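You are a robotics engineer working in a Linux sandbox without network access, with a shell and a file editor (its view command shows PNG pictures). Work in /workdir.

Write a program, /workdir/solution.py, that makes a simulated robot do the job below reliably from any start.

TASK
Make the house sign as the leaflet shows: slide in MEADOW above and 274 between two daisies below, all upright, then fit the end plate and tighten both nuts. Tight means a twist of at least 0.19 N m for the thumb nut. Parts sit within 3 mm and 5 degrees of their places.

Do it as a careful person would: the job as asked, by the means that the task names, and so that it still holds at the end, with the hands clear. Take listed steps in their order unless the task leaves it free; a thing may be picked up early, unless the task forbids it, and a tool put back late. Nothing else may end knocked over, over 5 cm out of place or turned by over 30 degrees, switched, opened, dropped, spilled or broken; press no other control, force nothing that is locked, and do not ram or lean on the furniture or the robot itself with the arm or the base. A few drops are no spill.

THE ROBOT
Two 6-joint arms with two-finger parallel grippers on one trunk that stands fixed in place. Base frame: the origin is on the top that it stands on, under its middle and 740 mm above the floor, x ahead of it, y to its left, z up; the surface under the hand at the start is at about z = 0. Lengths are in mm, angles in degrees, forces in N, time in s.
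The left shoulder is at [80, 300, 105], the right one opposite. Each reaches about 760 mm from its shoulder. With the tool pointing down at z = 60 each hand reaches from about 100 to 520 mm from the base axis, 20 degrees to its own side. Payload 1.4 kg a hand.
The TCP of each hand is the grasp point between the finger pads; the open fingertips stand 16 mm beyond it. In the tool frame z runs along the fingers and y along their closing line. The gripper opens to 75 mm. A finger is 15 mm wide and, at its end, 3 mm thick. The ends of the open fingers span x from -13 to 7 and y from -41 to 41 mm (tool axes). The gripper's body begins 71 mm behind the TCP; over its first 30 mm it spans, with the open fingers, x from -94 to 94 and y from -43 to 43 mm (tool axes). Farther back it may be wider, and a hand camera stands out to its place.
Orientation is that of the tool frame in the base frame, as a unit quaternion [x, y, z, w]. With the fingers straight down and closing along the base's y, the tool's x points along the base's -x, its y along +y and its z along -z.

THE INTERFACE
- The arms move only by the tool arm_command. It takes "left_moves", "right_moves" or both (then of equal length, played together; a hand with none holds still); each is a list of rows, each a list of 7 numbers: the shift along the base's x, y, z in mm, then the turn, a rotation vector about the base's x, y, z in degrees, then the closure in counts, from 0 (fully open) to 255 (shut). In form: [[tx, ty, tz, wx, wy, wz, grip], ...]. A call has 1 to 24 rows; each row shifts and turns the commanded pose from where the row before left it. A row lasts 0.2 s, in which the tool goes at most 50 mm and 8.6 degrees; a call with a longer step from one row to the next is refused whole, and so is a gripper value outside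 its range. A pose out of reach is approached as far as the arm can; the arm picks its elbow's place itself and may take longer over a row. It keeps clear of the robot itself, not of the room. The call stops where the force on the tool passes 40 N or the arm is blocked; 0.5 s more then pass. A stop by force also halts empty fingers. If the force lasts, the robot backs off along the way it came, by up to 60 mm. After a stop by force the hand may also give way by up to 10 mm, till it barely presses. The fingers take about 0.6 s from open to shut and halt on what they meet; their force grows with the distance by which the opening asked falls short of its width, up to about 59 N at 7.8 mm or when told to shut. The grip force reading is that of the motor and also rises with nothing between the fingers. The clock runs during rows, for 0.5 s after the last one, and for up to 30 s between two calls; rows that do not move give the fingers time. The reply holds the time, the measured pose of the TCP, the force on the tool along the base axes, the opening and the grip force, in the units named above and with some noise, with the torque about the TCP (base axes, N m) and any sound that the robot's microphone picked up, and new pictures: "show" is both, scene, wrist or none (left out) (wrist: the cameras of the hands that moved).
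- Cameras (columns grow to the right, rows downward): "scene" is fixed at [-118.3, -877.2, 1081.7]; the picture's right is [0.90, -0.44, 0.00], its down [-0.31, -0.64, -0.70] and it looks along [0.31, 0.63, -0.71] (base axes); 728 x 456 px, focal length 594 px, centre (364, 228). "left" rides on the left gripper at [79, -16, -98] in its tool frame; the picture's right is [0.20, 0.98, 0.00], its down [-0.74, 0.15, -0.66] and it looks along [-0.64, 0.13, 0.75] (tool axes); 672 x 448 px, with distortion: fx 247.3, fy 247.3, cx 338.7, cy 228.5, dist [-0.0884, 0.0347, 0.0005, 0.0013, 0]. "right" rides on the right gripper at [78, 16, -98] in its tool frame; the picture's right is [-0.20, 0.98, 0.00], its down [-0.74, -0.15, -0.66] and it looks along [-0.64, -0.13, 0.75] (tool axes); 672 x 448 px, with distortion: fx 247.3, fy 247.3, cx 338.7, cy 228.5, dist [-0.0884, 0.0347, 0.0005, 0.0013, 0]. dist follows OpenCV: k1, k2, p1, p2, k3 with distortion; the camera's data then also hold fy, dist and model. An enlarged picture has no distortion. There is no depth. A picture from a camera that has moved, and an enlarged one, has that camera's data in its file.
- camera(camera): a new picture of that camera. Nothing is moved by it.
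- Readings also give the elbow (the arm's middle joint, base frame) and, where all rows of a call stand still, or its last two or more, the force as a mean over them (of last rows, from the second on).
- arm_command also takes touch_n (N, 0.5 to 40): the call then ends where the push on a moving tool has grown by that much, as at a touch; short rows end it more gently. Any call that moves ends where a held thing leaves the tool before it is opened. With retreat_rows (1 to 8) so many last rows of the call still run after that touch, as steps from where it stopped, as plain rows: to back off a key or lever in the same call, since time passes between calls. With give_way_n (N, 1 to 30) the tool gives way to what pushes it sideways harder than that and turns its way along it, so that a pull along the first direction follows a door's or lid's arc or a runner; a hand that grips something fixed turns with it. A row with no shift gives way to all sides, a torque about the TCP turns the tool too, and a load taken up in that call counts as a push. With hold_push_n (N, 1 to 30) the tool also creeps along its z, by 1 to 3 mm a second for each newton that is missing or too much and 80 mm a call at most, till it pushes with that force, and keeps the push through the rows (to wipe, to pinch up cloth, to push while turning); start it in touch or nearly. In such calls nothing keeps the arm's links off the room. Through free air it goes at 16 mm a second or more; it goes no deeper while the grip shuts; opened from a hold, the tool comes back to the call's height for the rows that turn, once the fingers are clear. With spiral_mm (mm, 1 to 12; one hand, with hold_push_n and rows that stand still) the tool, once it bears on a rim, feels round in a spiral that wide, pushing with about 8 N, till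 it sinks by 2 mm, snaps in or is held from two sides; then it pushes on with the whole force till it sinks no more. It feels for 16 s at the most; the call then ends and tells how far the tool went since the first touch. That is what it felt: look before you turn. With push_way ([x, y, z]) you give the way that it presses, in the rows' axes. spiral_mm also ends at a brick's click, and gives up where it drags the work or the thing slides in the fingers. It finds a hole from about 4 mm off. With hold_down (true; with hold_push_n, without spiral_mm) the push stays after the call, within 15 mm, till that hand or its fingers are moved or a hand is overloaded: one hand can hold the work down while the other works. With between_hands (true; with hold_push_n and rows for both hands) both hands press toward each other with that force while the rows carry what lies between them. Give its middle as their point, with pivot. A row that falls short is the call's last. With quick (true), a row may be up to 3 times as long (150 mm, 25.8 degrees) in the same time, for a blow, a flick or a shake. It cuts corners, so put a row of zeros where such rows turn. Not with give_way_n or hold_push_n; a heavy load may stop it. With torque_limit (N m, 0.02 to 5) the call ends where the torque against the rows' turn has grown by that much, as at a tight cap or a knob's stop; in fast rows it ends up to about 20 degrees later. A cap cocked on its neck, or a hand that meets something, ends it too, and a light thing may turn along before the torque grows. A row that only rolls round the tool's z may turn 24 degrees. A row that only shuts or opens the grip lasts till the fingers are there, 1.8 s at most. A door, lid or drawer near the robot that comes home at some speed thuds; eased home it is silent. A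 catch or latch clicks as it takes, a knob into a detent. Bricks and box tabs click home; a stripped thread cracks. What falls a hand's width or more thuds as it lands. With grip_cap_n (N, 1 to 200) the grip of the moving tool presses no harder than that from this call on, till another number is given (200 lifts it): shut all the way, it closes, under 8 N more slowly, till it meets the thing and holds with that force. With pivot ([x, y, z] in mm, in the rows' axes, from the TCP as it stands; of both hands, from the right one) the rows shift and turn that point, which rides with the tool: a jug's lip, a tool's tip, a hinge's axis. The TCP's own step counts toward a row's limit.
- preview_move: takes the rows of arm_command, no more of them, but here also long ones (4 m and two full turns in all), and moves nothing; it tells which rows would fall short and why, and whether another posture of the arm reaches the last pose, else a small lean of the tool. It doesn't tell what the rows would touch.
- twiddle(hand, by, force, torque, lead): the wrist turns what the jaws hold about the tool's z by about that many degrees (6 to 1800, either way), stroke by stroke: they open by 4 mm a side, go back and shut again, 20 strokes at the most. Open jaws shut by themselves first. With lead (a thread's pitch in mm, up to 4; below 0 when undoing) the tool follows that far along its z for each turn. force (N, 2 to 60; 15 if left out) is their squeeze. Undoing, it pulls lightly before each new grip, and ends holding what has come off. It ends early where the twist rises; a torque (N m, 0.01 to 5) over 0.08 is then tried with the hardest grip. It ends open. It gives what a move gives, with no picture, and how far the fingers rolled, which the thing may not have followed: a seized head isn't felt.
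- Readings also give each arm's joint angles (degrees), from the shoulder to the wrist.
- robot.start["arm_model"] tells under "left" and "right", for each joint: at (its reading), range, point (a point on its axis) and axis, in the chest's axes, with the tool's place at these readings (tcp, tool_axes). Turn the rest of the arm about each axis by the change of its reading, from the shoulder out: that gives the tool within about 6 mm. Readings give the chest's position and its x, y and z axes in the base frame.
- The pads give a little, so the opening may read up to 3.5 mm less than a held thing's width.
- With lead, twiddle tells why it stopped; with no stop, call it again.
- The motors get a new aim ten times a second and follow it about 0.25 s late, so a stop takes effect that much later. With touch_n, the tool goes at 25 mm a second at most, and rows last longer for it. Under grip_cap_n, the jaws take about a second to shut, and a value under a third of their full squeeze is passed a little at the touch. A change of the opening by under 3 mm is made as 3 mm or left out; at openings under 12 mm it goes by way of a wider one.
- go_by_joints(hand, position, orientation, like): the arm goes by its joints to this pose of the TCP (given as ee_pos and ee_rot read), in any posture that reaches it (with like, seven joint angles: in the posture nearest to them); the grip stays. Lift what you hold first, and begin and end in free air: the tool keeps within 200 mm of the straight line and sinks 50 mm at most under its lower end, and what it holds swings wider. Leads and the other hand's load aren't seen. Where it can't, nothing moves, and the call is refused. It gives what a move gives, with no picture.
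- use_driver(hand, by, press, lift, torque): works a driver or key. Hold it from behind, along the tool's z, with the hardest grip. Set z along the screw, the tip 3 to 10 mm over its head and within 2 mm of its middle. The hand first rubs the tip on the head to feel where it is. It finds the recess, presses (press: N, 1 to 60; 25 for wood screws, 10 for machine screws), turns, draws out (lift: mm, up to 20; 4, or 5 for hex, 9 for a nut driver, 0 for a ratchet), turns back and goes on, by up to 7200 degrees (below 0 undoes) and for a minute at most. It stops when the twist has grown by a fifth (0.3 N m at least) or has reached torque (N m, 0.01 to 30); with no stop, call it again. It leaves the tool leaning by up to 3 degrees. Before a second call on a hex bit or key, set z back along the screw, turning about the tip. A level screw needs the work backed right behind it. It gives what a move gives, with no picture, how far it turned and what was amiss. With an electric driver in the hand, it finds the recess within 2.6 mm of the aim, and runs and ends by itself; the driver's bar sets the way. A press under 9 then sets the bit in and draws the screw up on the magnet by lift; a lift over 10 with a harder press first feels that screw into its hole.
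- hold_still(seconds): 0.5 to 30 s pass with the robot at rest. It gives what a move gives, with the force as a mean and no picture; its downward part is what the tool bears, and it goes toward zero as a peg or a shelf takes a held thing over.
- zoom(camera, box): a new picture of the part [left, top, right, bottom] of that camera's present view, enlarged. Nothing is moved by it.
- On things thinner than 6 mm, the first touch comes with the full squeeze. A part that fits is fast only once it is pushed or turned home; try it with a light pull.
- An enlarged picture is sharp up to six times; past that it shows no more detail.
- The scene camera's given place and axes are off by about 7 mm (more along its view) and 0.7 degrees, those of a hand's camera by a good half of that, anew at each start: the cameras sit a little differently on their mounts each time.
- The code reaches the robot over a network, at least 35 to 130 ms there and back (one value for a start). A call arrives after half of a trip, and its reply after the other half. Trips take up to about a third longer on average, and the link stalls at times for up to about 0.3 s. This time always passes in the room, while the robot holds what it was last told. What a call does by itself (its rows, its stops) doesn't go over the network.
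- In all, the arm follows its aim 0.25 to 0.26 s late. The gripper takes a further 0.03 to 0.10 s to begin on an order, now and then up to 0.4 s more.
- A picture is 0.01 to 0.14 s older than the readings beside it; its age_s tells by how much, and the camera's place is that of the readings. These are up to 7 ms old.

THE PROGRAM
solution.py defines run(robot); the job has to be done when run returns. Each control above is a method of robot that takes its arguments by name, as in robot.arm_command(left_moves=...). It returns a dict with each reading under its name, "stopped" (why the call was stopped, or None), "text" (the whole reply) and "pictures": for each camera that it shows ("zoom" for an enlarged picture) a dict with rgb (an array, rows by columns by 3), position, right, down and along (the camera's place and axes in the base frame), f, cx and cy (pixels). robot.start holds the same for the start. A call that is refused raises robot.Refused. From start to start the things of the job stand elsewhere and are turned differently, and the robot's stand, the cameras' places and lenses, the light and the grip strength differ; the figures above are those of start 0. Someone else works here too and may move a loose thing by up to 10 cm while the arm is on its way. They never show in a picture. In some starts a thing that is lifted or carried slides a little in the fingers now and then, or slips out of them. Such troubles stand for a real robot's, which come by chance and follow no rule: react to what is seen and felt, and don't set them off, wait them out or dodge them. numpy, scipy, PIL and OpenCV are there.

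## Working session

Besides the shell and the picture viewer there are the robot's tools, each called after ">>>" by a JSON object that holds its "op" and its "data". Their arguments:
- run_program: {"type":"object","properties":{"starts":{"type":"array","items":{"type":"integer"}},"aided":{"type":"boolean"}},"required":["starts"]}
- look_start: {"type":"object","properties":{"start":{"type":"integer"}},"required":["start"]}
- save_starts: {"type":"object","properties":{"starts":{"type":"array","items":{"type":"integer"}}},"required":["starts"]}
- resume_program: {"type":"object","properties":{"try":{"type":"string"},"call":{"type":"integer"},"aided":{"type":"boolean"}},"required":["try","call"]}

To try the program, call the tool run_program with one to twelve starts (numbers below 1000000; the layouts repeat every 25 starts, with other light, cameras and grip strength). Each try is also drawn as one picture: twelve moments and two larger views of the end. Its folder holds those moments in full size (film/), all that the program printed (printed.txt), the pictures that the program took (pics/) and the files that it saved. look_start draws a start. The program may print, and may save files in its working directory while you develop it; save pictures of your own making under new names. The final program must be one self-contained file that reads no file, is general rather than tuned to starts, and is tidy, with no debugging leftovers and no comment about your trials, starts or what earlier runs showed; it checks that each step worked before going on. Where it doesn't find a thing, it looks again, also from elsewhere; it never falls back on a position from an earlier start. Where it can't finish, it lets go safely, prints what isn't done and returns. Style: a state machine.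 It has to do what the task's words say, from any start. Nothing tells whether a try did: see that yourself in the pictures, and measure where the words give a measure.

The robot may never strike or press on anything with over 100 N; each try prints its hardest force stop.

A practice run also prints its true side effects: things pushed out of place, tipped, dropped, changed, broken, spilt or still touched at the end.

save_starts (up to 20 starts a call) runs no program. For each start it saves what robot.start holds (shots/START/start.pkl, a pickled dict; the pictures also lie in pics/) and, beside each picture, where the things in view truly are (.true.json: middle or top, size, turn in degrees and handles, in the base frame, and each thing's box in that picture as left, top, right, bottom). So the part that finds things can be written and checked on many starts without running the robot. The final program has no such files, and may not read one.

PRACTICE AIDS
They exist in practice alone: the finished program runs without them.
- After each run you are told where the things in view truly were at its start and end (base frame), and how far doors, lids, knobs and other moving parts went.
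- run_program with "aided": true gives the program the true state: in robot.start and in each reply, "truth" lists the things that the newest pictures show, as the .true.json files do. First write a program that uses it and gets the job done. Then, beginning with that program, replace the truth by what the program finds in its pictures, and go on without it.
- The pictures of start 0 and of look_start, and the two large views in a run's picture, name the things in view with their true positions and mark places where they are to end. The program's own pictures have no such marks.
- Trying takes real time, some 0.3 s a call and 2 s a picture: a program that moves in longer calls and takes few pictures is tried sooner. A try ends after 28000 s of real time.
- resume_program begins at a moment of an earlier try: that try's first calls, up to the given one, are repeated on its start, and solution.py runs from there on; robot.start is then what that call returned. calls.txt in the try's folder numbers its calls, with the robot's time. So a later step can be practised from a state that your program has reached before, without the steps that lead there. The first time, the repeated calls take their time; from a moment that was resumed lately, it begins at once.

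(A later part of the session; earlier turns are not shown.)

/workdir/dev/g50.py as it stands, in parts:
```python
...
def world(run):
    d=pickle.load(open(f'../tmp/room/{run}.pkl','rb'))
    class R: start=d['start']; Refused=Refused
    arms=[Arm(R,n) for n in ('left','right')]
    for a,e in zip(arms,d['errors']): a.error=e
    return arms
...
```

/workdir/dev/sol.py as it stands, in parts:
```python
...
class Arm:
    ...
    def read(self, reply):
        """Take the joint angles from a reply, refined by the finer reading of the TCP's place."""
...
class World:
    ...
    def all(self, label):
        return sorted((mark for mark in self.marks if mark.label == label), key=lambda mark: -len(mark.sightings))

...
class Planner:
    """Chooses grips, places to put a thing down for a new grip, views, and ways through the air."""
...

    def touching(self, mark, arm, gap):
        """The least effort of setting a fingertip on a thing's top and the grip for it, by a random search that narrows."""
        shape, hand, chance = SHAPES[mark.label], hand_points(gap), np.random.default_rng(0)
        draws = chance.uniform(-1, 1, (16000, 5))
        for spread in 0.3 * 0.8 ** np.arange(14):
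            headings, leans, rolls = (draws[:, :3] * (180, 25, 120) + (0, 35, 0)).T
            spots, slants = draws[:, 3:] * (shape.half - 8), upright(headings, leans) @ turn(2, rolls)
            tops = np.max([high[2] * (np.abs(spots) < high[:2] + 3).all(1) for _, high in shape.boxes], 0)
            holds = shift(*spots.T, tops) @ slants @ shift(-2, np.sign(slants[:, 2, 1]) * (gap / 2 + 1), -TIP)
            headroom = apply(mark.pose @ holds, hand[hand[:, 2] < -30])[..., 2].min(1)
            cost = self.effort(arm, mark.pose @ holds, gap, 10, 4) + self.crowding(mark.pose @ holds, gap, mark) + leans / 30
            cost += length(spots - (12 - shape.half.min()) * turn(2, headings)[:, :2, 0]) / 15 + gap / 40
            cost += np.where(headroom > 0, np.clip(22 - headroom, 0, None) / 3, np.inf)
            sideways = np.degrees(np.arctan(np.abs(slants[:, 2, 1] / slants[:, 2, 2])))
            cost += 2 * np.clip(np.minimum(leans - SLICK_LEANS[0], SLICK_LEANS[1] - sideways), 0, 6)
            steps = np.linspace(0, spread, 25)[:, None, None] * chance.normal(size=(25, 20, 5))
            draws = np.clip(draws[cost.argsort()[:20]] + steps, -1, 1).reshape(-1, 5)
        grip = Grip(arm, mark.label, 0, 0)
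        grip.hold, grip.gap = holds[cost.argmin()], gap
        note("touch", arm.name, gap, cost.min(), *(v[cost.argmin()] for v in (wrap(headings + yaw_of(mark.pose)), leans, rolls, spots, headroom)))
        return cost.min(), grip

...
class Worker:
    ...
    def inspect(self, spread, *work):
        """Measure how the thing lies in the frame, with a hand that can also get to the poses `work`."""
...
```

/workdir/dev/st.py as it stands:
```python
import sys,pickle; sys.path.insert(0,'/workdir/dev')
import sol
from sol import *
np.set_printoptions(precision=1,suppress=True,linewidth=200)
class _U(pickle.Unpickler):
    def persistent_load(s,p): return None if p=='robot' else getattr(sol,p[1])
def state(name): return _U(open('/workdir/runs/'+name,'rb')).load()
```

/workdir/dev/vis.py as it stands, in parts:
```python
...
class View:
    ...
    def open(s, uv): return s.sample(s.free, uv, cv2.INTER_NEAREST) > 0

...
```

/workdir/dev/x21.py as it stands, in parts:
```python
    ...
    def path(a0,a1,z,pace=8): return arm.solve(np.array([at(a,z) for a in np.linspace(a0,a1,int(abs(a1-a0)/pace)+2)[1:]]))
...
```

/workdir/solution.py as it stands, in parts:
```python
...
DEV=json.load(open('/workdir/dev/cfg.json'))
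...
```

>>> {"op": "run_program", "data": {"starts": [519,544,569,594,619]}}

```text
start 519: the program ran to its end; ended at 1263 s after 753 calls; force stops 0; side effects: none; picture: runs/060_start519/film.png
truly, at the start (base frame, mm): slate sign frame middle [337.0, 324.0, 19.0], turned -89.0 degrees; letter m tile middle [233.0, -109.0, 4.0], turned 141.0 degrees; letter e tile middle [566.0, 607.0, 4.0], turned 0.0 degrees; letter a tile middle [101.0, 534.0, 4.0], turned -11.0 degrees; letter d tile middle [293.0, 42.0, 4.0], turned -84.0 degrees; letter o tile middle [232.0, 589.0, 4.0], turned 85.0 degrees; letter w tile middle [115.0, 133.0, 4.0], turned -145.0 degrees; daisy tile middle [191.0, 401.0, 4.0], turned -144.0 degrees; number two tile middle [152.0, 317.0, 4.0], turned -176.0 degrees; number seven tile middle [509.0, 681.0, 4.0], turned 79.0 degrees; number four tile middle [583.0, 53.0, 4.0], turned 158.0 degrees; daisy tile middle [362.0, -46.0, 4.0], turned 34.0 degrees; end plate middle [479.0, 310.0, 10.0], turned 1.0 degrees; thumb nut middle [495.0, 455.0, 7.0], turned 13.0 degrees; thumb nut middle [472.0, 200.0, 7.0], turned -6.0 degrees; sun picture tile middle [368.0, -267.0, 5.0], turned 2.0 degrees
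truly, at the end (base frame, mm): slate sign frame middle [337.0, 324.0, 19.0], turned -89.0 degrees; letter m tile middle [368.0, 413.0, 18.0], turned -89.0 degrees; letter e tile middle [368.0, 378.0, 18.0], turned -89.0 degrees; letter a tile middle [370.0, 343.0, 18.0], turned -89.0 degrees; letter d tile middle [370.0, 308.0, 18.0], turned -89.0 degrees; letter o tile middle [371.0, 274.0, 18.0], turned -89.0 degrees; daisy tile middle [301.0, 408.0, 18.0], turned -89.0 degrees; number two tile middle [302.0, 366.0, 18.0], turned -89.0 degrees; number seven tile middle [303.0, 324.0, 18.0], turned -89.0 degrees; number four tile middle [304.0, 283.0, 18.0], turned -89.0 degrees; daisy tile middle [305.0, 241.0, 18.0], turned -89.0 degrees; end plate middle [340.0, 192.0, 28.0], turned 91.0 degrees; thumb nut middle [272.0, 192.0, 32.0], turned -85.0 degrees; pennant picture tile middle [274.0, -455.0, 5.0], turned -94.0 degrees; lighthouse picture tile middle [368.0, -455.0, 5.0], turned -4.0 degrees; goldfish picture tile middle [274.0, -361.0, 5.0], turned 177.0 degrees
The sign is assembled and both nuts are tight.

start 544: the program ran to its end; ended at 758 s after 433 calls; force stops 0; side effects: none; picture: runs/060_start544/film.png
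truly, at the start (base frame, mm): slate sign frame middle [337.0, 324.0, 19.0], turned -89.0 degrees; letter m tile middle [233.0, -109.0, 4.0], turned 141.0 degrees; letter e tile middle [566.0, 607.0, 4.0], turned 0.0 degrees; letter a tile middle [101.0, 534.0, 4.0], turned -11.0 degrees; letter d tile middle [293.0, 42.0, 4.0], turned -84.0 degrees; letter o tile middle [232.0, 589.0, 4.0], turned 85.0 degrees; letter w tile middle [115.0, 133.0, 4.0], turned -145.0 degrees; daisy tile middle [191.0, 401.0, 4.0], turned -144.0 degrees; number two tile middle [152.0, 317.0, 4.0], turned -176.0 degrees; number seven tile middle [509.0, 681.0, 4.0], turned 79.0 degrees; number four tile middle [583.0, 53.0, 4.0], turned 158.0 degrees; daisy tile middle [362.0, -46.0, 4.0], turned 34.0 degrees; end plate middle [479.0, 310.0, 10.0], turned 1.0 degrees; thumb nut middle [495.0, 455.0, 7.0], turned 13.0 degrees; thumb nut middle [472.0, 200.0, 7.0], turned -6.0 degrees; sun picture tile middle [368.0, -267.0, 5.0], turned 2.0 degrees
truly, at the end (base frame, mm): slate sign frame middle [337.0, 324.0, 19.0], turned -89.0 degrees; letter m tile middle [369.0, 413.0, 18.0], turned -89.0 degrees; letter e tile middle [369.0, 378.0, 18.0], turned -89.0 degrees; letter a tile middle [370.0, 343.0, 18.0], turned -89.0 degrees; letter d tile middle [371.0, 309.0, 18.0], turned -89.0 degrees; letter o tile middle [371.0, 274.0, 18.0], turned -89.0 degrees; letter w tile middle [372.0, 239.0, 18.0], turned -89.0 degrees; daisy tile middle [305.0, 252.0, 18.0], turned -90.0 degrees; number two tile middle [172.0, 301.0, 4.0], turned -175.0 degrees; number seven tile middle [509.0, 681.0, 4.0], turned 79.0 degrees; number four tile middle [583.0, 53.0, 4.0], turned 158.0 degrees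; daisy tile middle [362.0, -46.0, 4.0], turned 34.0 degrees; end plate middle [479.0, 310.0, 10.0], turned 1.0 degrees; thumb nut middle [495.0, 455.0, 7.0], turned 13.0 degrees; thumb nut middle [472.0, 200.0, 7.0], turned -6.0 degrees; pennant picture tile middle [274.0, -455.0, 5.0], turned -94.0 degrees
Stopped, since the left arm stopped: a move fell short. Not in place: the 2 tile, the 7 tile, the 4 tile, the daisy tile, the end plate, a thumb nut, a thumb nut

start 569: the program ran to its end; ended at 1263 s after 777 calls; force stops 0; side effects: none; picture: runs/060_start569/film.png
truly, at the start (base frame, mm): slate sign frame middle [337.0, 324.0, 19.0], turned -89.0 degrees; letter m tile middle [233.0, -109.0, 4.0], turned 141.0 degrees; letter e tile middle [566.0, 607.0, 4.0], turned 0.0 degrees; letter a tile middle [101.0, 534.0, 4.0], turned -11.0 degrees; letter d tile middle [293.0, 42.0, 4.0], turned -84.0 degrees; letter o tile middle [232.0, 589.0, 4.0], turned 85.0 degrees; letter w tile middle [115.0, 133.0, 4.0], turned -145.0 degrees; daisy tile middle [191.0, 401.0, 4.0], turned -144.0 degrees; number two tile middle [152.0, 317.0, 4.0], turned -176.0 degrees; number seven tile middle [509.0, 681.0, 4.0], turned 79.0 degrees; number four tile middle [583.0, 53.0, 4.0], turned 158.0 degrees; daisy tile middle [362.0, -46.0, 4.0], turned 34.0 degrees; end plate middle [479.0, 310.0, 10.0], turned 1.0 degrees; thumb nut middle [495.0, 455.0, 7.0], turned 13.0 degrees; thumb nut middle [472.0, 200.0, 7.0], turned -6.0 degrees; sun picture tile middle [368.0, -267.0, 5.0], turned 2.0 degrees
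truly, at the end (base frame, mm): slate sign frame middle [337.0, 324.0, 19.0], turned -89.0 degrees; letter m tile middle [368.0, 413.0, 18.0], turned -89.0 degrees; letter e tile middle [368.0, 378.0, 18.0], turned -89.0 degrees; letter a tile middle [370.0, 343.0, 18.0], turned -89.0 degrees; letter d tile middle [371.0, 309.0, 18.0], turned -89.0 degrees; letter o tile middle [371.0, 274.0, 18.0], turned -89.0 degrees; letter w tile middle [372.0, 239.0, 18.0], turned -89.0 degrees; daisy tile middle [302.0, 408.0, 18.0], turned -89.0 degrees; number two tile middle [303.0, 366.0, 18.0], turned -89.0 degrees; number seven tile middle [303.0, 324.0, 18.0], turned -89.0 degrees; number four tile middle [305.0, 283.0, 18.0], turned -89.0 degrees; daisy tile middle [306.0, 241.0, 18.0], turned -89.0 degrees; end plate middle [340.0, 192.0, 28.0], turned 91.0 degrees; thumb nut middle [273.0, 191.0, 32.0], turned -83.0 degrees; thumb nut middle [407.0, 195.0, 32.0], turned 140.0 degrees; pennant picture tile middle [274.0, -455.0, 5.0], turned -94.0 degrees
The sign is assembled and both nuts are tight.

start 594: the program ran to its end; ended at 1239 s after 758 calls; force stops 0; side effects: none; picture: runs/060_start594/film.png
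truly, at the start (base frame, mm): slate sign frame middle [337.0, 324.0, 19.0], turned -89.0 degrees; letter m tile middle [233.0, -109.0, 4.0], turned 141.0 degrees; letter e tile middle [566.0, 607.0, 4.0], turned 0.0 degrees; letter a tile middle [101.0, 534.0, 4.0], turned -11.0 degrees; letter d tile middle [293.0, 42.0, 4.0], turned -84.0 degrees; letter o tile middle [232.0, 589.0, 4.0], turned 85.0 degrees; letter w tile middle [115.0, 133.0, 4.0], turned -145.0 degrees; daisy tile middle [191.0, 401.0, 4.0], turned -144.0 degrees; number two tile middle [152.0, 317.0, 4.0], turned -176.0 degrees; number seven tile middle [509.0, 681.0, 4.0], turned 79.0 degrees; number four tile middle [583.0, 53.0, 4.0], turned 158.0 degrees; daisy tile middle [362.0, -46.0, 4.0], turned 34.0 degrees; end plate middle [479.0, 310.0, 10.0], turned 1.0 degrees; thumb nut middle [495.0, 455.0, 7.0], turned 13.0 degrees; thumb nut middle [472.0, 200.0, 7.0], turned -6.0 degrees; sun picture tile middle [368.0, -267.0, 5.0], turned 2.0 degrees
truly, at the end (base frame, mm): slate sign frame middle [337.0, 324.0, 19.0], turned -89.0 degrees; letter m tile middle [368.0, 413.0, 18.0], turned -89.0 degrees; letter e tile middle [369.0, 378.0, 18.0], turned -89.0 degrees; letter a tile middle [369.0, 343.0, 18.0], turned -89.0 degrees; letter d tile middle [371.0, 309.0, 18.0], turned -89.0 degrees; letter o tile middle [371.0, 274.0, 18.0], turned -89.0 degrees; letter w tile middle [373.0, 239.0, 18.0], turned -89.0 degrees; daisy tile middle [302.0, 408.0, 18.0], turned -89.0 degrees; number two tile middle [302.0, 366.0, 18.0], turned -89.0 degrees; number seven tile middle [303.0, 324.0, 18.0], turned -89.0 degrees; number four tile middle [304.0, 283.0, 18.0], turned -89.0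 degrees; daisy tile middle [306.0, 241.0, 18.0], turned -89.0 degrees; end plate middle [339.0, 192.0, 28.0], turned 91.0 degrees; thumb nut middle [273.0, 192.0, 32.0], turned -64.0 degrees; thumb nut middle [407.0, 195.0, 32.0], turned 143.0 degrees; pennant picture tile middle [274.0, -455.0, 5.0], turned -94.0 degrees
The sign is assembled and both nuts are tight.

start 619: the program ran to its end; ended at 1255 s after 769 calls; force stops 0; side effects: none; picture: runs/060_start619/film.png
truly, at the start (base frame, mm): slate sign frame middle [337.0, 324.0, 19.0], turned -89.0 degrees; letter m tile middle [233.0, -109.0, 4.0], turned 141.0 degrees; letter e tile middle [566.0, 607.0, 4.0], turned 0.0 degrees; letter a tile middle [101.0, 534.0, 4.0], turned -11.0 degrees; letter o tile middle [232.0, 589.0, 4.0], turned 85.0 degrees; letter w tile middle [115.0, 133.0, 4.0], turned -145.0 degrees; daisy tile middle [191.0, 401.0, 4.0], turned -144.0 degrees; number two tile middle [152.0, 317.0, 4.0], turned -176.0 degrees; number seven tile middle [509.0, 681.0, 4.0], turned 79.0 degrees; number four tile middle [583.0, 53.0, 4.0], turned 158.0 degrees; daisy tile middle [362.0, -46.0, 4.0], turned 34.0 degrees; end plate middle [479.0, 310.0, 10.0], turned 1.0 degrees; thumb nut middle [495.0, 455.0, 7.0], turned 13.0 degrees; thumb nut middle [472.0, 200.0, 7.0], turned -6.0 degrees; sun picture tile middle [368.0, -267.0, 5.0], turned 2.0 degrees; cloud picture tile middle [462.0, -267.0, 5.0], turned -177.0 degrees
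truly, at the end (base frame, mm): slate sign frame middle [337.0, 324.0, 19.0], turned -89.0 degrees; letter m tile middle [368.0, 413.0, 18.0], turned -89.0 degrees; letter e tile middle [368.0, 378.0, 18.0], turned -89.0 degrees; letter a tile middle [369.0, 344.0, 18.0], turned -89.0 degrees; letter d tile middle [370.0, 309.0, 18.0], turned -89.0 degrees; letter o tile middle [372.0, 274.0, 18.0], turned -89.0 degrees; letter w tile middle [372.0, 239.0, 18.0], turned -89.0 degrees; daisy tile middle [302.0, 408.0, 18.0], turned -89.0 degrees; number two tile middle [303.0, 366.0, 18.0], turned -89.0 degrees; number seven tile middle [304.0, 324.0, 18.0], turned -89.0 degrees; number four tile middle [305.0, 283.0, 18.0], turned -89.0 degrees; daisy tile middle [306.0, 241.0, 18.0], turned -89.0 degrees; end plate middle [341.0, 192.0, 28.0], turned 91.0 degrees; thumb nut middle [274.0, 191.0, 32.0], turned 119.0 degrees; thumb nut middle [408.0, 195.0, 32.0], turned 137.0 degrees; pennant picture tile middle [274.0, -455.0, 5.0], turned -94.0 degrees
The sign is assembled and both nuts are tight.
```

```bash
cd /workdir
for s in 544 519 569 594 619; do d=runs/060_start$s; echo == $d; awk '/-- choose 2/{p=1} /-- lay_tile 2|-- put_down 2/{p=0; exit} p' $d/log.txt | grep -v "^measure\|^at " | cut -c1-170 | head -48; done
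```

```text
== runs/060_start544
-- choose 2 #321 610s
grip left 55.00 -30 inf [146.9 320.4   0. ]
touch left 14 1.03 161.21 19.45 120.00 [-8.3  3.6] 47.58
touch left 75.00 2.69 153.39 24.03 120.00 [-7.7  4.7] 40.82
touch right 14 1.55 91.76 32.66 84.74 [0.5 9. ] 44.64
touch right 75.00 3.55 111.83 48.18 85.44 [-2.6  8.6] 30.87
-- approach 2 #321 627s
-- drag 2 #324 638s
pressed [ 50.4 -32.5   0. ] [ 3.2 -0.8  2.7] 0.53 [3.6, 0.6, 16.1] 19.45
dragged [-14.8   3.6  -3.6] 3.64 [-2.0, 1.3, 1.9]
-- choose 2 #329 647s
grip left 42.00 -15 3.23 [179.  293.2   0. ]
-- approach 2 #329 648s
-- choose 2 #333 654s
grip left 55.00 -30 29.82 [155.  304.4   0. ]
touch left 14 0.98 -164.00 18.02 -120.00 [-8.8 -1.7] 49.35
touch left 75.00 2.64 145.10 22.57 120.00 [-6.9  5.8] 43.01
touch right 14 1.40 78.94 27.75 77.22 [2.5 8.6] 48.32
touch right 75.00 3.16 86.46 35.22 79.37 [1.3 8.9] 42.34
-- approach 2 #333 687s
-- drag 2 #335 699s
pressed [39.8 -3.5  0. ] [4.  0.9 3.2] 0.68 [2.6, 0.0, 16.0] 18.02
dragged [-13.5   3.3  -1.9] 3.88 [-0.7, 1.3, 3.6]
-- choose 2 #340 709s
grip left 42.00 -30 7.91 [177.  302.2   0. ]
-- approach 2 #340 711s
-- grasp 2 #343 716s
SETBACK the left arm stopped: a move fell short
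-- recover 2 #344 716s
-- choose 2 #346 718s
grip left 55.00 -30 25.23 [158.2 303.4   0. ]
touch left 14 1.00 -178.96 18.05 -120.00 [-9.   0.5] 49.33
touch left 75.00 2.63 156.97 21.84 119.95 [-8.   4.1] 44.11
touch right 14 1.41 75.15 28.15 70.47 [2.9 8.6] 47.98
touch right 75.00 3.54 115.70 48.21 83.72 [-3.3  8.4] 30.74
-- approach 2 #346 744s
-- drag 2 #349 755s
pressed [39.8 -4.2  0. ] [ 3.3 -1.   2.1] 0.34 [3.7, -1.8, 14.7] 18.05
dragged [-24.9   4.2   2.8] 6.27 [-2.5, -1.1, 4.8]
-- choose 2 #354 764s
grip left 55.00 -30 15.17 [169.3 305.1   0. ]
-- approach 2 #354 766s
-- grasp 2 #357 770s
lowered [-0.8  0.3 10. ] 0.60 [-0.8, -3.0, 13.5]
lowered [-0.9  0.2 11.3] 0.77 [-0.2, -3.9, 12.7]
SETBACK the fingers met something on the way down
-- recover 2 #360 774s
-- choose 2 #362 776s
== runs/060_start519
-- choose 2 #327 597s
grip left 55.00 -30 inf [153.9 320.3   0. ]
touch left 14 1.02 169.20 18.94 120.00 [-8.7  2.3] 48.32
touch left 75.00 2.68 153.96 23.60 120.00 [-7.7  4.6] 41.47
touch right 14 1.56 91.63 32.81 87.15 [0.5 9. ] 44.62
touch right 75.00 3.55 110.17 48.06 86.43 [-2.5  8.7] 31.04
-- approach 2 #327 617s
-- drag 2 #330 630s
pressed [ 58.9 -11.2   0. ] [ 2.2 -0.7  2.6] 0.31 [1.4, 0.7, 14.2] 18.94
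dragged [-16.7  -1.   -3.5] 4.18 [-3.2, 0.3, 1.5]
-- choose 2 #335 640s
grip left 42.00 -15 2.36 [193.2 309.5   0. ]
-- approach 2 #335 640s
-- choose 2 #339 647s
grip left 55.00 -30 inf [159.8 319.7   0. ]
touch left 14 0.99 -155.73 18.15 -120.00 [-8.4 -3.2] 49.24
touch left 75.00 2.64 155.02 22.33 120.00 [-7.9  4.2] 43.36
touch right 14 1.55 87.62 32.71 81.41 [0.9 8.9] 44.48
touch right 75.00 3.55 110.01 48.11 85.42 [-2.6  8.6] 30.94
-- approach 2 #339 673s
-- drag 2 #341 685s
pressed [54.7 24.7  0. ] [2.9 0.2 2.5] 0.57 [1.8, 0.2, 14.4] 18.15
dragged [-13.6  -3.3  -3.7] 3.49 [-2.8, -1.5, 2.1]
-- choose 2 #346 694s
grip left 42.00 0 1.31 [198.1 339.8   0. ]
-- approach 2 #346 694s
-- choose 2 #349 698s
grip left 42.00 -15 23.82 [166.7 324.5   0. ]
touch left 14 0.94 -176.40 16.45 120.00 [-9.  0.] 50.82
touch left 75.00 2.57 157.90 20.42 120.00 [-8.1  3.9] 46.17
touch right 14 1.60 82.53 35.19 65.24 [1.7 8.8] 42.38
touch right 75.00 3.56 106.88 48.19 84.06 [-2.1  8.8] 30.78
-- approach 2 #349 717s
-- drag 2 #352 732s
pressed [59.9  3.8  0. ] [3.6 0.4 2. ] 0.80 [2.9, 0.6, 14.8] 16.45
dragged [-14.1  -3.8  -4.2] 3.66 [-3.0, 0.1, 2.4]
-- choose 2 #357 741s
grip left 42.00 -15 1.01 [208.2 324.3   0. ]
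-- approach 2 #357 741s
-- choose 2 #361 748s
grip left 42.00 -30 17.16 [169.3 324.9   0. ]
-- approach 2 #361 749s
-- grasp 2 #364 755s
lowered [-0.7 -0.   2.2] 0.27 [-0.9, 1.1, 4.2]
gap 40.80 42.00
-- carry 2 #368 760s
to False [175. 525.   0.] -120.00
== runs/060_start569
-- choose 2 #344 644s
grip left 55.00 -30 inf [150.6 320.4   0. ]
touch left 14 1.02 167.55 19.11 120.00 [-8.6  2.6] 48.07
touch left 75.00 2.69 153.93 23.71 120.00 [-7.7  4.6] 41.31
touch right 14 1.57 90.23 33.01 82.94 [0.6 9. ] 44.29
touch right 75.00 3.55 110.22 48.16 84.44 [-2.4  8.7] 30.84
-- approach 2 #344 674s
-- drag 2 #347 685s
pressed [ 58.6 -12.9   0. ] [2.5 0.4 2.6] 0.19 [3.2, 0.9, 16.8] 19.11
dragged [-13.   -0.1  -3.6] 3.35 [-0.9, 1.0, 2.2]
-- choose 2 #352 694s
grip left 42.00 -15 1.17 [192.6 307.9   0. ]
-- approach 2 #352 695s
-- choose 2 #356 701s
grip left 55.00 -30 15.91 [170.5 310.8   0. ]
touch left 14 0.90 -159.28 15.45 -119.91 [-8.7 -2.3] 51.74
touch left 75.00 2.53 147.17 19.37 120.00 [-7.   5.6] 47.70
touch right 14 1.51 85.45 31.84 76.77 [1.6 8.8] 45.09
touch right 75.00 3.07 73.57 35.73 -0.09 [3.3 8.3] 30.45
-- approach 2 #356 726s
-- drag 2 #358 737s
pressed [37.4 14.1  0. ] [3.5 0.8 1.8] 0.71 [1.2, 0.1, 15.0] 15.45
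dragged [-18.6  -3.8   0.2] 4.89 [-0.9, -1.6, 6.1]
-- choose 2 #363 746s
grip left 42.00 -15 4.27 [185.6 319.4   0. ]
-- approach 2 #363 747s
-- grasp 2 #367 754s
SETBACK the left arm stopped: a move fell short
-- recover 2 #368 754s
-- choose 2 #370 756s
grip left 55.00 -30 15.24 [172.4 310.6   0. ]
touch left 14 0.87 152.23 14.88 119.94 [-7.5  5. ] 52.26
touch left 75.00 2.52 144.75 18.97 120.00 [-6.8  5.9] 48.28
touch right 14 1.51 80.78 32.00 68.93 [2.3 8.7] 44.95
touch right 75.00 3.11 78.22 36.57 -3.55 [2.6 8.6] 28.85
-- approach 2 #370 771s
-- drag 2 #373 782s
pressed [ 35.4 -18.6   0. ] [ 3.5 -0.7  2. ] 0.60 [2.6, -0.4, 14.4] 14.88
dragged [-23.9   7.8   2.3] 6.26 [-2.7, 2.6, 7.6]
-- choose 2 #378 791s
grip left 42.00 -30 7.51 [180.1 302.1   0. ]
-- approach 2 #378 792s
-- grasp 2 #382 798s
lowered [-0.1  0.4  1.8] 0.24 [-1.5, -3.0, 5.0]
gap 40.80 42.00
-- carry 2 #386 803s
to False [200. 175.   0.] -150.00
== runs/060_start594
-- choose 2 #325 588s
grip left 55.00 -30 inf [157.4 319.3   0. ]
touch left 14 1.00 163.72 18.81 120.00 [-8.4  3.2] 48.52
touch left 75.00 2.67 152.86 23.39 120.00 [-7.7  4.7] 41.78
touch right 14 1.56 89.79 33.17 79.58 [0.7 9. ] 44.06
touch right 75.00 3.55 111.01 48.13 84.89 [-2.6  8.6] 30.88
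-- approach 2 #325 608s
-- drag 2 #328 620s
pressed [ 57.6 -16.8   0. ] [ 4.6 -0.4  2.6] 0.62 [3.2, -0.2, 15.5] 18.81
dragged [-15.8   0.6  -3.2] 3.87 [-3.1, 0.6, 1.9]
-- choose 2 #333 630s
grip left 42.00 -15 3.07 [194.2 304.5   0. ]
-- approach 2 #333 631s
-- choose 2 #337 636s
grip left 55.00 -30 inf [157.5 320.1   0. ]
touch left 14 1.01 -155.97 18.80 -120.00 [-8.5 -3. ] 48.53
touch left 75.00 2.67 153.64 23.34 120.00 [-7.8  4.6] 41.86
touch right 14 1.56 89.35 33.16 79.18 [0.8 9. ] 44.06
touch right 75.00 3.55 110.59 48.03 87.90 [-2.5  8.6] 31.17
-- approach 2 #337 656s
-- drag 2 #339 668s
pressed [54.8 24.4  0. ] [2.7 0.9 3.2] 0.57 [2.8, 1.1, 16.5] 18.80
dragged [-26.   -7.1   3.5] 6.83 [-2.5, -1.7, 6.0]
-- choose 2 #345 677s
grip left 42.00 -15 4.10 [183.4 335.6   0. ]
-- approach 2 #345 682s
-- grasp 2 #349 689s
lowered [ 0.1 -0.1  1.5] 0.24 [0.8, 2.1, 5.2]
gap 40.70 42.00
-- carry 2 #353 694s
to False [175. 525.   0.] 60.00
== runs/060_start619
-- choose 2 #331 622s
grip left 55.00 -30 inf [151.9 319.5   0. ]
touch left 14 1.00 161.64 18.79 120.00 [-8.3  3.5] 48.54
touch left 75.00 2.67 153.90 23.24 120.00 [-7.8  4.5] 42.00
touch right 14 1.56 90.89 32.89 83.47 [0.6 9. ] 44.40
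touch right 75.00 3.55 110.68 48.08 87.71 [-2.5  8.7] 31.11
-- approach 2 #331 641s
-- drag 2 #334 653s
pressed [ 56.9 -18.9   0. ] [ 3.6 -0.5  2.4] 0.39 [3.1, 1.4, 15.2] 18.79
dragged [-15.4   0.3  -3.6] 3.81 [-2.3, 0.6, 1.8]
-- choose 2 #339 662s
grip left 42.00 -15 2.52 [188.9 302.8   0. ]
-- approach 2 #339 663s
-- choose 2 #343 669s
grip left 55.00 -30 inf [152.9 318.3   0. ]
touch left 14 1.01 -156.86 18.81 -120.00 [-8.5 -3. ] 48.51
touch left 75.00 2.66 154.36 23.15 120.00 [-7.8  4.5] 42.15
touch right 14 1.54 89.59 32.31 83.43 [0.7 9. ] 44.88
touch right 75.00 3.55 109.95 48.10 86.27 [-2.5  8.7] 30.99
-- approach 2 #343 695s
-- drag 2 #345 706s
pressed [55.2 23.6  0. ] [3.4 1.2 2.4] 0.45 [2.4, -0.2, 15.8] 18.81
dragged [-13.5  -3.   -3.6] 3.80 [-2.3, -0.5, 2.2]
-- choose 2 #350 716s
grip left 42.00 15 1.66 [190.9 336.7   0. ]
-- approach 2 #350 717s
-- choose 2 #353 720s
grip left 42.00 -15 14.93 [167.3 327.5   0. ]
touch left 14 0.89 178.20 15.18 120.00 [-9.   0.9] 51.98
touch left 75.00 2.53 158.42 19.23 120.00 [-8.1  3.9] 47.90
touch right 14 2.02 112.20 48.16 84.74 [-2.8  8.5] 30.85
touch right 75.00 3.56 104.85 48.23 83.30 [-1.7  8.9] 30.71
-- approach 2 #353 745s
-- drag 2 #356 758s
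pressed [40.  -1.3  0. ] [3.  0.6 2.2] 0.68 [2.3, 1.0, 13.9] 15.18
dragged [-25.8  -3.    2.8] 6.52 [-2.3, 1.4, 6.6]
-- choose 2 #361 767s
grip left 42.00 -30 6.06 [177.5 323.    0. ]
-- approach 2 #361 769s
-- grasp 2 #364 772s
lowered [-0.6 -0.1  1.8] 0.26 [0.0, 2.3, 5.2]
gap 41.00 42.00
-- carry 2 #368 777s
to False [175. 525.   0.] -120.00
```

```bash
cd /workdir; grep -n "short" runs/060_start544/tap.txt | cut -c1-420 | head -12; ls runs/060_start544/*.pkl
```

```text
344:344 arm_command {'left_moves': 4} t=560.4 real=0.8 stop=None left hand out of reach, approached as far as the arm can: row 2 (row 2: the arm would meet the robot's body; short by 11.0 mm and 0.0 degrees) | left joints allow a turn about the tool's z of: [0.0, -10.0]
378:378 arm_command {'left_moves': 21} t=638.3 real=3.1 stop=None left hand out of reach, approached as far as the arm can: row 20 (row 20: the arm would meet the robot's body; short by 7.0 mm and 0.0 degrees) | left joints allow a turn about the tool's z of: [30.0, -20.0]
388:388 arm_command {'left_moves': 21} t=659.4 real=3.2 stop=None left hand out of reach, approached as far as the arm can: row 20 (row 20: the arm would meet the robot's body; short by 7.0 mm and 0.0 degrees) | left joints allow a turn about the tool's z of: [30.0, -20.0]
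398:398 arm_command {'left_moves': 21} t=681.5 real=3.3 stop=None left hand out of reach, approached as far as the arm can: row 20 (row 20: the arm would meet the robot's body; short by 7.0 mm and 0.0 degrees) | left joints allow a turn about the tool's z of: [30.0, -20.0]
408:408 arm_command {'left_moves': 21} t=703.5 real=3.2 stop=None left hand out of reach, approached as far as the arm can: row 20 (row 20: the arm would meet the robot's body; short by 6.0 mm and 0.0 degrees) | left joints allow a turn about the tool's z of: [30.0, -20.0]
418:418 arm_command {'left_moves': 21} t=724.9 real=3.1 stop=None left hand out of reach, approached as far as the arm can: row 20 (row 20: the arm would meet the robot's body; short by 7.0 mm and 0.0 degrees) | left joints allow a turn about the tool's z of: [30.0, -20.0]
428:428 arm_command {'left_moves': 21} t=747.4 real=3.4 stop=None left hand out of reach, approached as far as the arm can: row 20 (row 20: the arm would meet the robot's body; short by 7.0 mm and 0.0 degrees) | left joints allow a turn about the tool's z of: [30.0, -20.0]
runs/060_start544/state_106.pkl
runs/060_start544/state_154.pkl
runs/060_start544/state_187.pkl
runs/060_start544/state_219.pkl
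runs/060_start544/state_253.pkl
runs/060_start544/state_287.pkl
runs/060_start544/state_321.pkl
runs/060_start544/state_70.pkl
runs/060_start544/tap.pkl
```

```bash
cd /workdir; d=runs/060_start544; awk '/-- choose 2 #362/{p=1} p' $d/log.txt | grep -v "^measure\|^at " | cut -c1-170 | head -70; grep -h "^dragged\|^pressed" runs/05[45]_*/log.txt runs/04[1-8]_*/log.txt | cut -c1-110 | head -0
```

```text
-- choose 2 #362 776s
grip left 55.00 -30 19.47 [167.7 304.6   0. ]
-- approach 2 #362 778s
-- grasp 2 #363 779s
lowered [-0.3  0.5 10.5] 0.42 [-1.2, -4.0, 13.5]
lowered [-0.4  0.4 11.8] 0.63 [0.4, -3.3, 12.7]
SETBACK the fingers met something on the way down
-- recover 2 #366 783s
-- choose 2 #367 785s
grip left 55.00 -30 23.53 [167.7 304.8   0. ]
-- approach 2 #367 786s
-- grasp 2 #368 787s
lowered [-0.5  0.4 10.6] 0.78 [1.8, -2.3, 9.7]
lowered [-0.5  0.3 11.8] 0.75 [1.0, -3.2, 12.5]
SETBACK the fingers met something on the way down
-- recover 2 #371 791s
-- choose 2 #372 792s
grip left 55.00 -30 27.58 [167.6 304.8   0. ]
-- approach 2 #372 793s
-- grasp 2 #373 795s
lowered [-0.4  0.2 10.6] 0.55 [0.4, -2.8, 10.5]
lowered [-0.4  0.4 11.5] 0.67 [0.7, -3.3, 12.8]
SETBACK the fingers met something on the way down
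-- recover 2 #376 799s
-- choose 2 #377 800s
grip left 42.00 -30 30.51 [167.7 304.8   0. ]
-- approach 2 #377 802s
SETBACK the left arm stopped: a move fell short
-- recover 2 #378 805s
-- choose 2 #379 805s
grip left 55.00 -30 31.58 [167.7 304.8   0. ]
-- approach 2 #379 806s
-- grasp 2 #382 811s
lowered [-0.1  0.8 10.5] 0.64 [0.0, -2.8, 11.3]
lowered [ 0.   0.6 11.8] 0.58 [0.4, -2.8, 13.5]
SETBACK the fingers met something on the way down
-- recover 2 #385 815s
-- choose 2 #387 818s
grip left 42.00 -30 34.36 [167.7 304.8   0. ]
-- approach 2 #387 819s
SETBACK the left arm stopped: a move fell short
-- recover 2 #388 822s
-- choose 2 #389 823s
grip left 55.00 -30 35.57 [167.7 304.8   0. ]
-- approach 2 #389 824s
-- grasp 2 #392 829s
lowered [-0.9  0.1 10.8] 0.22 [-1.5, -3.2, 12.2]
lowered [-0.9 -0.  12.2] 0.22 [0.2, -3.1, 12.7]
SETBACK the fingers met something on the way down
-- recover 2 #395 833s
-- choose 2 #397 836s
grip left 42.00 -30 38.34 [167.7 304.8   0. ]
-- approach 2 #397 838s
SETBACK the left arm stopped: a move fell short
-- recover 2 #398 841s
-- choose 2 #399 842s
grip left 55.00 -30 39.58 [167.7 304.8   0. ]
-- approach 2 #399 843s
-- grasp 2 #402 847s
lowered [-0.5  0.6  9.9] 0.94 [-0.9, -3.2, 11.7]
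lowered [-0.4  0.8 11.3] 0.93 [-0.5, -4.5, 14.2]
SETBACK the fingers met something on the way down
-- recover 2 #405 851s
-- choose 2 #407 854s
grip left 42.00 -30 42.32 [167.7 304.8   0. ]
-- approach 2 #407 855s
SETBACK the left arm stopped: a move fell short
-- recover 2 #408 859s
-- choose 2 #409 859s
grip left 55.00 -30 43.58 [167.7 304.8   0. ]
```

```bash
cd /workdir; python - <<'E'
# all drags in dev logs: planned pull vs. actual tile movement
import glob,re,numpy as np
for f in sorted(glob.glob('runs/0[4-6]*_start*/log.txt')):
    L=open(f).read().split('\n'); s=int(f.split('start')[1].split('/')[0]); lay=s%25
    if lay==12: continue
    for i,l in enumerate(L):
        if l.startswith('-- drag'):
            g0=[x for x in L[:i] if x.startswith('grip')][-1]
            pr=[x for x in L[i:i+3] if x.startswith('pressed')]; dr=[x for x in L[i:i+3] if x.startswith('dragged')]
            if not pr or not dr: continue
            t=[x for x in L[max(0,i-9):i] if x.startswith('touch')]
            best=min(t,key=lambda x:float(x.split()[3])) if t else ''
            print(f.split('/')[1],'L',lay,l.split()[2],g0[5:].split('[')[1][:12],'|',pr[0][8:].split(']')[0],'|',dr[0][8:].split(']')[0],'|',best[6:45])
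E
```

```text
041_start54 L 4 daisy 553.8 672.3  | [-96.3 -71.6  -0.  | [13.6 10.6  2.9 | left 0 0.90 43.62 19.85 -103.32 [-7.5  
041_start60 L 10 7 538.2 726.7  | [-58.9 -11.5  -0.  | [11.6  7.5  1.9 | left 0 1.20 32.03 30.24 85.56 [-5.4  7.
041_start70 L 20 A 622.3 606.4  | [-100.   -3.   -0. | [10.   4.8  1.5 | left 0 1.42 8.73 38.40 -97.95 [ 4.4 -3.
041_start70 L 20 4 643.3   3.3  | [-34.3 -20.6  -0.  | [14.4  8.9 10.1 | right 0 1.35 31.07 34.00 -98.47 [-1.8 -
042_start85 L 10 7 547.  726.7  | [-86.1 -50.9  -0.  | [12.5 11.7  5.  | left 0 1.17 37.59 27.64 -113.31 [-6.1  
044_start126 L 1 W 125.5 227.6  | [ -2.5 -59.9  -0.  | [ 1.2 20.8  3.9 | right 0 0.47 87.60 10.00 89.20 [-1.8 -5
044_start134 L 9 E 161.4 263.3  | [ 25.5 -30.8  -0.  | [-19.7  17.7   1.5 | left 0 0.49 129.68 13.96 119.95 [-4.   
046_start136 L 11 E 140.7 360.7  | [59.4  8.2 -0.  | [-21.2  -7.9   2.  | left 0 0.55 -172.11 15.72 120.00 [ 5.5 
046_start136 L 11 D 152.5 280.3  | [ 32.3 -23.6  -0.  | [-21.5  11.7   1.9 | left 0 0.60 143.79 17.04 120.00 [-4.6  
046_start136 L 11 D 160.2 271.2  | [ 25.9 -30.5  -0.  | [-18.1  15.3   1.7 | left 0 0.53 130.41 15.21 119.78 [-3.8  
046_start136 L 11 4 628.8 -55.5  | [-74.5 -29.2  -0.  | [13.4  6.   2.5 | right 0 1.04 21.42 24.30 -110.61 [3.2 8
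046_start139 L 14 O 151.9 262.4  | [ 25.7 -30.6  -0.  | [-21.3  17.9   2.  | left 0 0.48 130.06 13.65 119.93 [-3.6  
047_start142 L 17 E 153.6 277.4  | [ 29.1 -27.5  -0.  | [-17.9  14.6   2.4 | left 0 0.64 136.65 18.43 119.93 [ 3.3 -
047_start144 L 19 2 150.9 318.4  | [ 58.1 -14.9  -0.  | [-12.   -0.2  -4.3 | left 0 0.64 165.60 18.14 120.00 [-8.5  
047_start144 L 19 2 171.8 311.4  | [36.3 16.9 -0.  | [-24.1  -8.    1.3 | left 0 0.49 -155.00 13.69 -120.00 [-8.4
048_start145 L 20 A 625. 606.    | [-77.4 -20.1  -0.  | [11.   5.3  1.9 | left 0 1.40 7.52 38.51 -97.12 [ 4.5 -3.
048_start145 L 20 4 650.2   4.6  | [-88.4 -46.7  -0.  | [17.1  8.   9.1 | right 0 1.34 34.86 33.72 -94.85 [-1.2 -
048_start154 L 4 daisy 556.5 671.1  | [-102.6  -62.3   -0.  | [14.1 10.8  2.4 | left 0 0.91 38.25 20.01 -108.48 [-6.9  
048_start160 L 10 7 552.9 726.2  | [-210.8  -62.8   -0.  | [10.7 10.4  0.8 | left 0 2.22 58.59 28.49 -90.69 [-7.9  4
060_start519 L 19 2 153.9 320.3  | [ 58.9 -11.2   0.  | [-16.7  -1.   -3.5 | left 14 1.02 169.20 18.94 120.00 [-8.7 
060_start519 L 19 2 159.8 319.7  | [54.7 24.7  0.  | [-13.6  -3.3  -3.7 | left 14 0.99 -155.73 18.15 -120.00 [-8.
060_start519 L 19 2 166.7 324.5  | [59.9  3.8  0.  | [-14.1  -3.8  -4.2 | left 14 0.94 -176.40 16.45 120.00 [-9. 
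060_start544 L 19 2 146.9 320.4  | [ 50.4 -32.5   0.  | [-14.8   3.6  -3.6 | left 14 1.03 161.21 19.45 120.00 [-8.3 
060_start544 L 19 2 155.  304.4  | [39.8 -3.5  0.  | [-13.5   3.3  -1.9 | left 14 0.98 -164.00 18.02 -120.00 [-8.
060_start544 L 19 2 158.2 303.4  | [39.8 -4.2  0.  | [-24.9   4.2   2.8 | left 14 1.00 -178.96 18.05 -120.00 [-9.
060_start569 L 19 2 150.6 320.4  | [ 58.6 -12.9   0.  | [-13.   -0.1  -3.6 | left 14 1.02 167.55 19.11 120.00 [-8.6 
060_start569 L 19 2 170.5 310.8  | [37.4 14.1  0.  | [-18.6  -3.8   0.2 | left 14 0.90 -159.28 15.45 -119.91 [-8.
060_start569 L 19 2 172.4 310.6  | [ 35.4 -18.6   0.  | [-23.9   7.8   2.3 | left 14 0.87 152.23 14.88 119.94 [-7.5 
060_start594 L 19 2 157.4 319.3  | [ 57.6 -16.8   0.  | [-15.8   0.6  -3.2 | left 14 1.00 163.72 18.81 120.00 [-8.4 
060_start594 L 19 2 157.5 320.1  | [54.8 24.4  0.  | [-26.   -7.1   3.5 | left 14 1.01 -155.97 18.80 -120.00 [-8.
060_start619 L 19 2 151.9 319.5  | [ 56.9 -18.9   0.  | [-15.4   0.3  -3.6 | left 14 1.00 161.64 18.79 120.00 [-8.3 
060_start619 L 19 2 152.9 318.3  | [55.2 23.6  0.  | [-13.5  -3.   -3.6 | left 14 1.01 -156.86 18.81 -120.00 [-8.
060_start619 L 19 2 167.3 327.5  | [40.  -1.3  0.  | [-25.8  -3.    2.8 | left 14 0.89 178.20 15.18 120.00 [-9.  
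```

```bash
cd /workdir; cp -r src tmp/src_v056; grep -n "def finger_hull" -B12 -A14 src/*.py | cut -c1-190; grep -n "def apart" -A4 src/a_math.py; cat dev/x52.py
```

```text
src/c_shapes.py-139-                       for z, shown in ((FLOOR, NEAR_SIDE), (RAIL_TOP - 0.9, FAR_SIDE))]
src/c_shapes.py-140-        if side:
src/c_shapes.py-141-            stud = stud_shape(STUD_X, side * STUD_Y, RAIL_TOP + closed * PLATE_THICK + 2)
src/c_shapes.py-142-            boxes += [*stud.boxes, box(-138, -124, side * 60, side * 75, 0, 31)]
src/c_shapes.py-143-            groups += stud.groups
src/c_shapes.py-144-    if closed:
src/c_shapes.py-145-        plate, place = plate_shape(), np.r_[STUD_X, 0, RAIL_TOP, [0] * 6]
src/c_shapes.py-146-        boxes += list(plate.boxes + place[:3])
src/c_shapes.py-147-        groups += [(plate.groups[0][0] + place, FAR_SIDE, 0)]
src/c_shapes.py-148-    return Shape(boxes, groups)
src/c_shapes.py-149-
src/c_shapes.py-150-
src/c_shapes.py:151:def finger_hull(side, gap):
src/c_shapes.py-152-    """Corners of one finger in the tool frame."""
src/c_shapes.py-153-    sections = ((TIP, -3, 6.5, 3), (0, -13, 7, 5.5), (-20, -28, 7, 12), (-40, -42, 8, 20), (-60, -60, 10, 27))
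src/c_shapes.py-154-    return np.array([(x, side * (gap / 2 + y), z) for z, back, front, thick in sections
src/c_shapes.py-155-                     for x in (back, front) for y in (0, thick)], float)
src/c_shapes.py-156-
src/c_shapes.py-157-
src/c_shapes.py-158-# Painted strokes on each tile: a width, then the points of a line.
src/c_shapes.py-159-GLYPHS = {
src/c_shapes.py-160-    "M": ((1.5, -11, 15.5, -10, -13.5), (3.5, -8, 15, -1.5, -9.5), (1.5, -1.5, -9.5, 7, 16), (4.5, 8.5, 14, 8.5, -12)),
src/c_shapes.py-161-    "E": ((5.5, -6, 14, -6, -11), (2, -11, 14.5, 8, 14.5, 8.5, 10), (2.5, -5, 1.5, 5, 1.5), (2, -11, -12, 9, -12, 10, -7)),
src/c_shapes.py-162-    "A": ((2, -9, -11, -11.5, -13, -1, 16), (5.5, 0.5, 13.5, 8.5, -11.5), (2, -6, -2, 5, -3)),
src/c_shapes.py-163-    "D": ((5.5, -7, 13, -7, -10.5), (2, -11, 14.5, 1, 14.5), (4, 3, 14, 8, 10, 9.5, 0.5, 8, -7, 4, -11),
src/c_shapes.py-164-          (1.5, -11, -12, 1, -12)),
src/c_shapes.py-165-    "O": ((5, -7.5, 11, -9.5, 7, -9.5, -4, -7.5, -8), (5, 6.5, 12, 9.5, 6, 9.5, -2, 7.5, -8),
101:def apart(A, B):
102-    """Distance in plan between two poses."""
103-    return length(A[..., :2, 3] - B[..., :2, 3])
104-
105-
def experiment(job):
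    W=job.world; arm=W.arms[0]; R=job.robot
    def where():
        r=R.camera(camera='scene'); t=[t for t in r['truth'] if t['name']=='letter e tile']
        if not t: t=[t for t in R.camera(camera='left')['truth'] if t['name']=='letter e tile']
        return np.array(t[0]['centre'][:2],float) if t else None
    def tool_at(p,heading,lean,roll,gap):
        s=upright(heading,lean)@turn(2,roll)
        return shift(*p,8)@s@shift(-2,np.sign(s[2,1])*(gap/2+1),-TIP)
    def drag(p,lean,roll,gap,press,pull):
        h=np.degrees(np.arctan2(*(p-arm.base[:2])[::-1])); out=turn(2,h)[:3,0]
        tool=tool_at(p,h,lean,roll,gap)
        job.travel(arm,shift(z=45)@tool,gap)
        arm.settle(shift(z=10)@tool,within=2,tries=2)
        path=arm.solve(shift(*np.linspace(0,-pull*out,int(abs(pull)/10)+2).T)@shift(z=-press)@tool)
        arm.follow(np.vstack([arm.straight(tool,pace=5),path[:1],path[:1]]),free=False)
        a=arm.miss(tool); ta=arm.tool()[:3,3]
        arm.follow(path,free=False)
        b=arm.miss(shift(*-pull*out)@tool); went=(ta-arm.tool()[:3,3])@out
        job.rise(arm)
        return out,a,b,went
    p=home=where()
    for gap,lean,roll,press in DEV['trials']:
        try:
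            out,a,b,went=drag(p,lean,roll,gap,press,42)
            n=where()
            if n is None: job.go(arm,job.planner.parks[arm]); n=where()
            note('TRIAL',gap,lean,roll,press,'moved',float((p-n)@out[:2]),'finger',float(went),'pressed out',float(a[0]@out),'z',float(a[0][2]),a[1],'end',float(b[0]@out),float(b[0][2]),b[1],'elbow',float(arm.q[2]))
            p=n
            back=(home-p)@out[:2]
            if back>20:
                drag(p,25,roll if abs(roll)>80 else 90,0,8,-back+4); job.go(arm,job.planner.parks[arm]); p=where()
        except (Setback,R.Refused) as e:
            note('TRIAL',gap,lean,roll,press,'fail',e); job.rise(arm)
```

```bash
cd /workdir; cat > /tmp/c1.py <<'E'
import sys,time,inspect; sys.path.insert(0,'/workdir/dev')
from st import *
import textwrap
job=state('060_start544/state_321.pkl'); P=job.planner; mark=job.world.all('2')[0]
src=textwrap.dedent(inspect.getsource(Planner.touching))
sol.note=lambda *w: print(*[f'{x:.2f}' if isinstance(x,float) else x for x in w])
for lim in (120,110,100,90,60):
    ns={}; exec(src.replace('(180, 25, 120)',f'(180, 25, {lim})'),sol.__dict__,ns)
    print('limit',lim)
    for arm in job.world.arms:
        t=time.time(); ns['touching'](P,mark,arm,14)
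print(time.time()-t)
E
python /tmp/c1.py
```

```text
limit 120
touch left 14 1.03 161.21 19.45 120.00 [-8.3  3.6] 47.58
touch right 14 1.55 91.76 32.66 84.74 [0.5 9. ] 44.64
limit 110
touch left 14 1.09 161.21 21.05 110.00 [-8.2  3.6] 48.44
touch right 14 1.55 90.89 32.72 82.57 [0.7 9. ] 44.51
limit 100
touch left 14 1.16 -137.73 22.54 -100.00 [-7.1 -5.5] 49.62
touch right 14 1.55 92.22 32.56 87.36 [0.4 9. ] 44.84
limit 90
touch left 14 1.26 160.55 24.72 90.00 [-8.2  3.7] 50.92
touch right 14 1.55 90.64 32.96 81.31 [0.7 9. ] 44.27
limit 60
touch left 14 1.56 -135.19 30.33 -60.00 [-6.9 -5.8] 46.51
touch right 14 1.83 98.57 37.95 60.00 [-2.9 10.1] 40.19
2.5581724643707275
```

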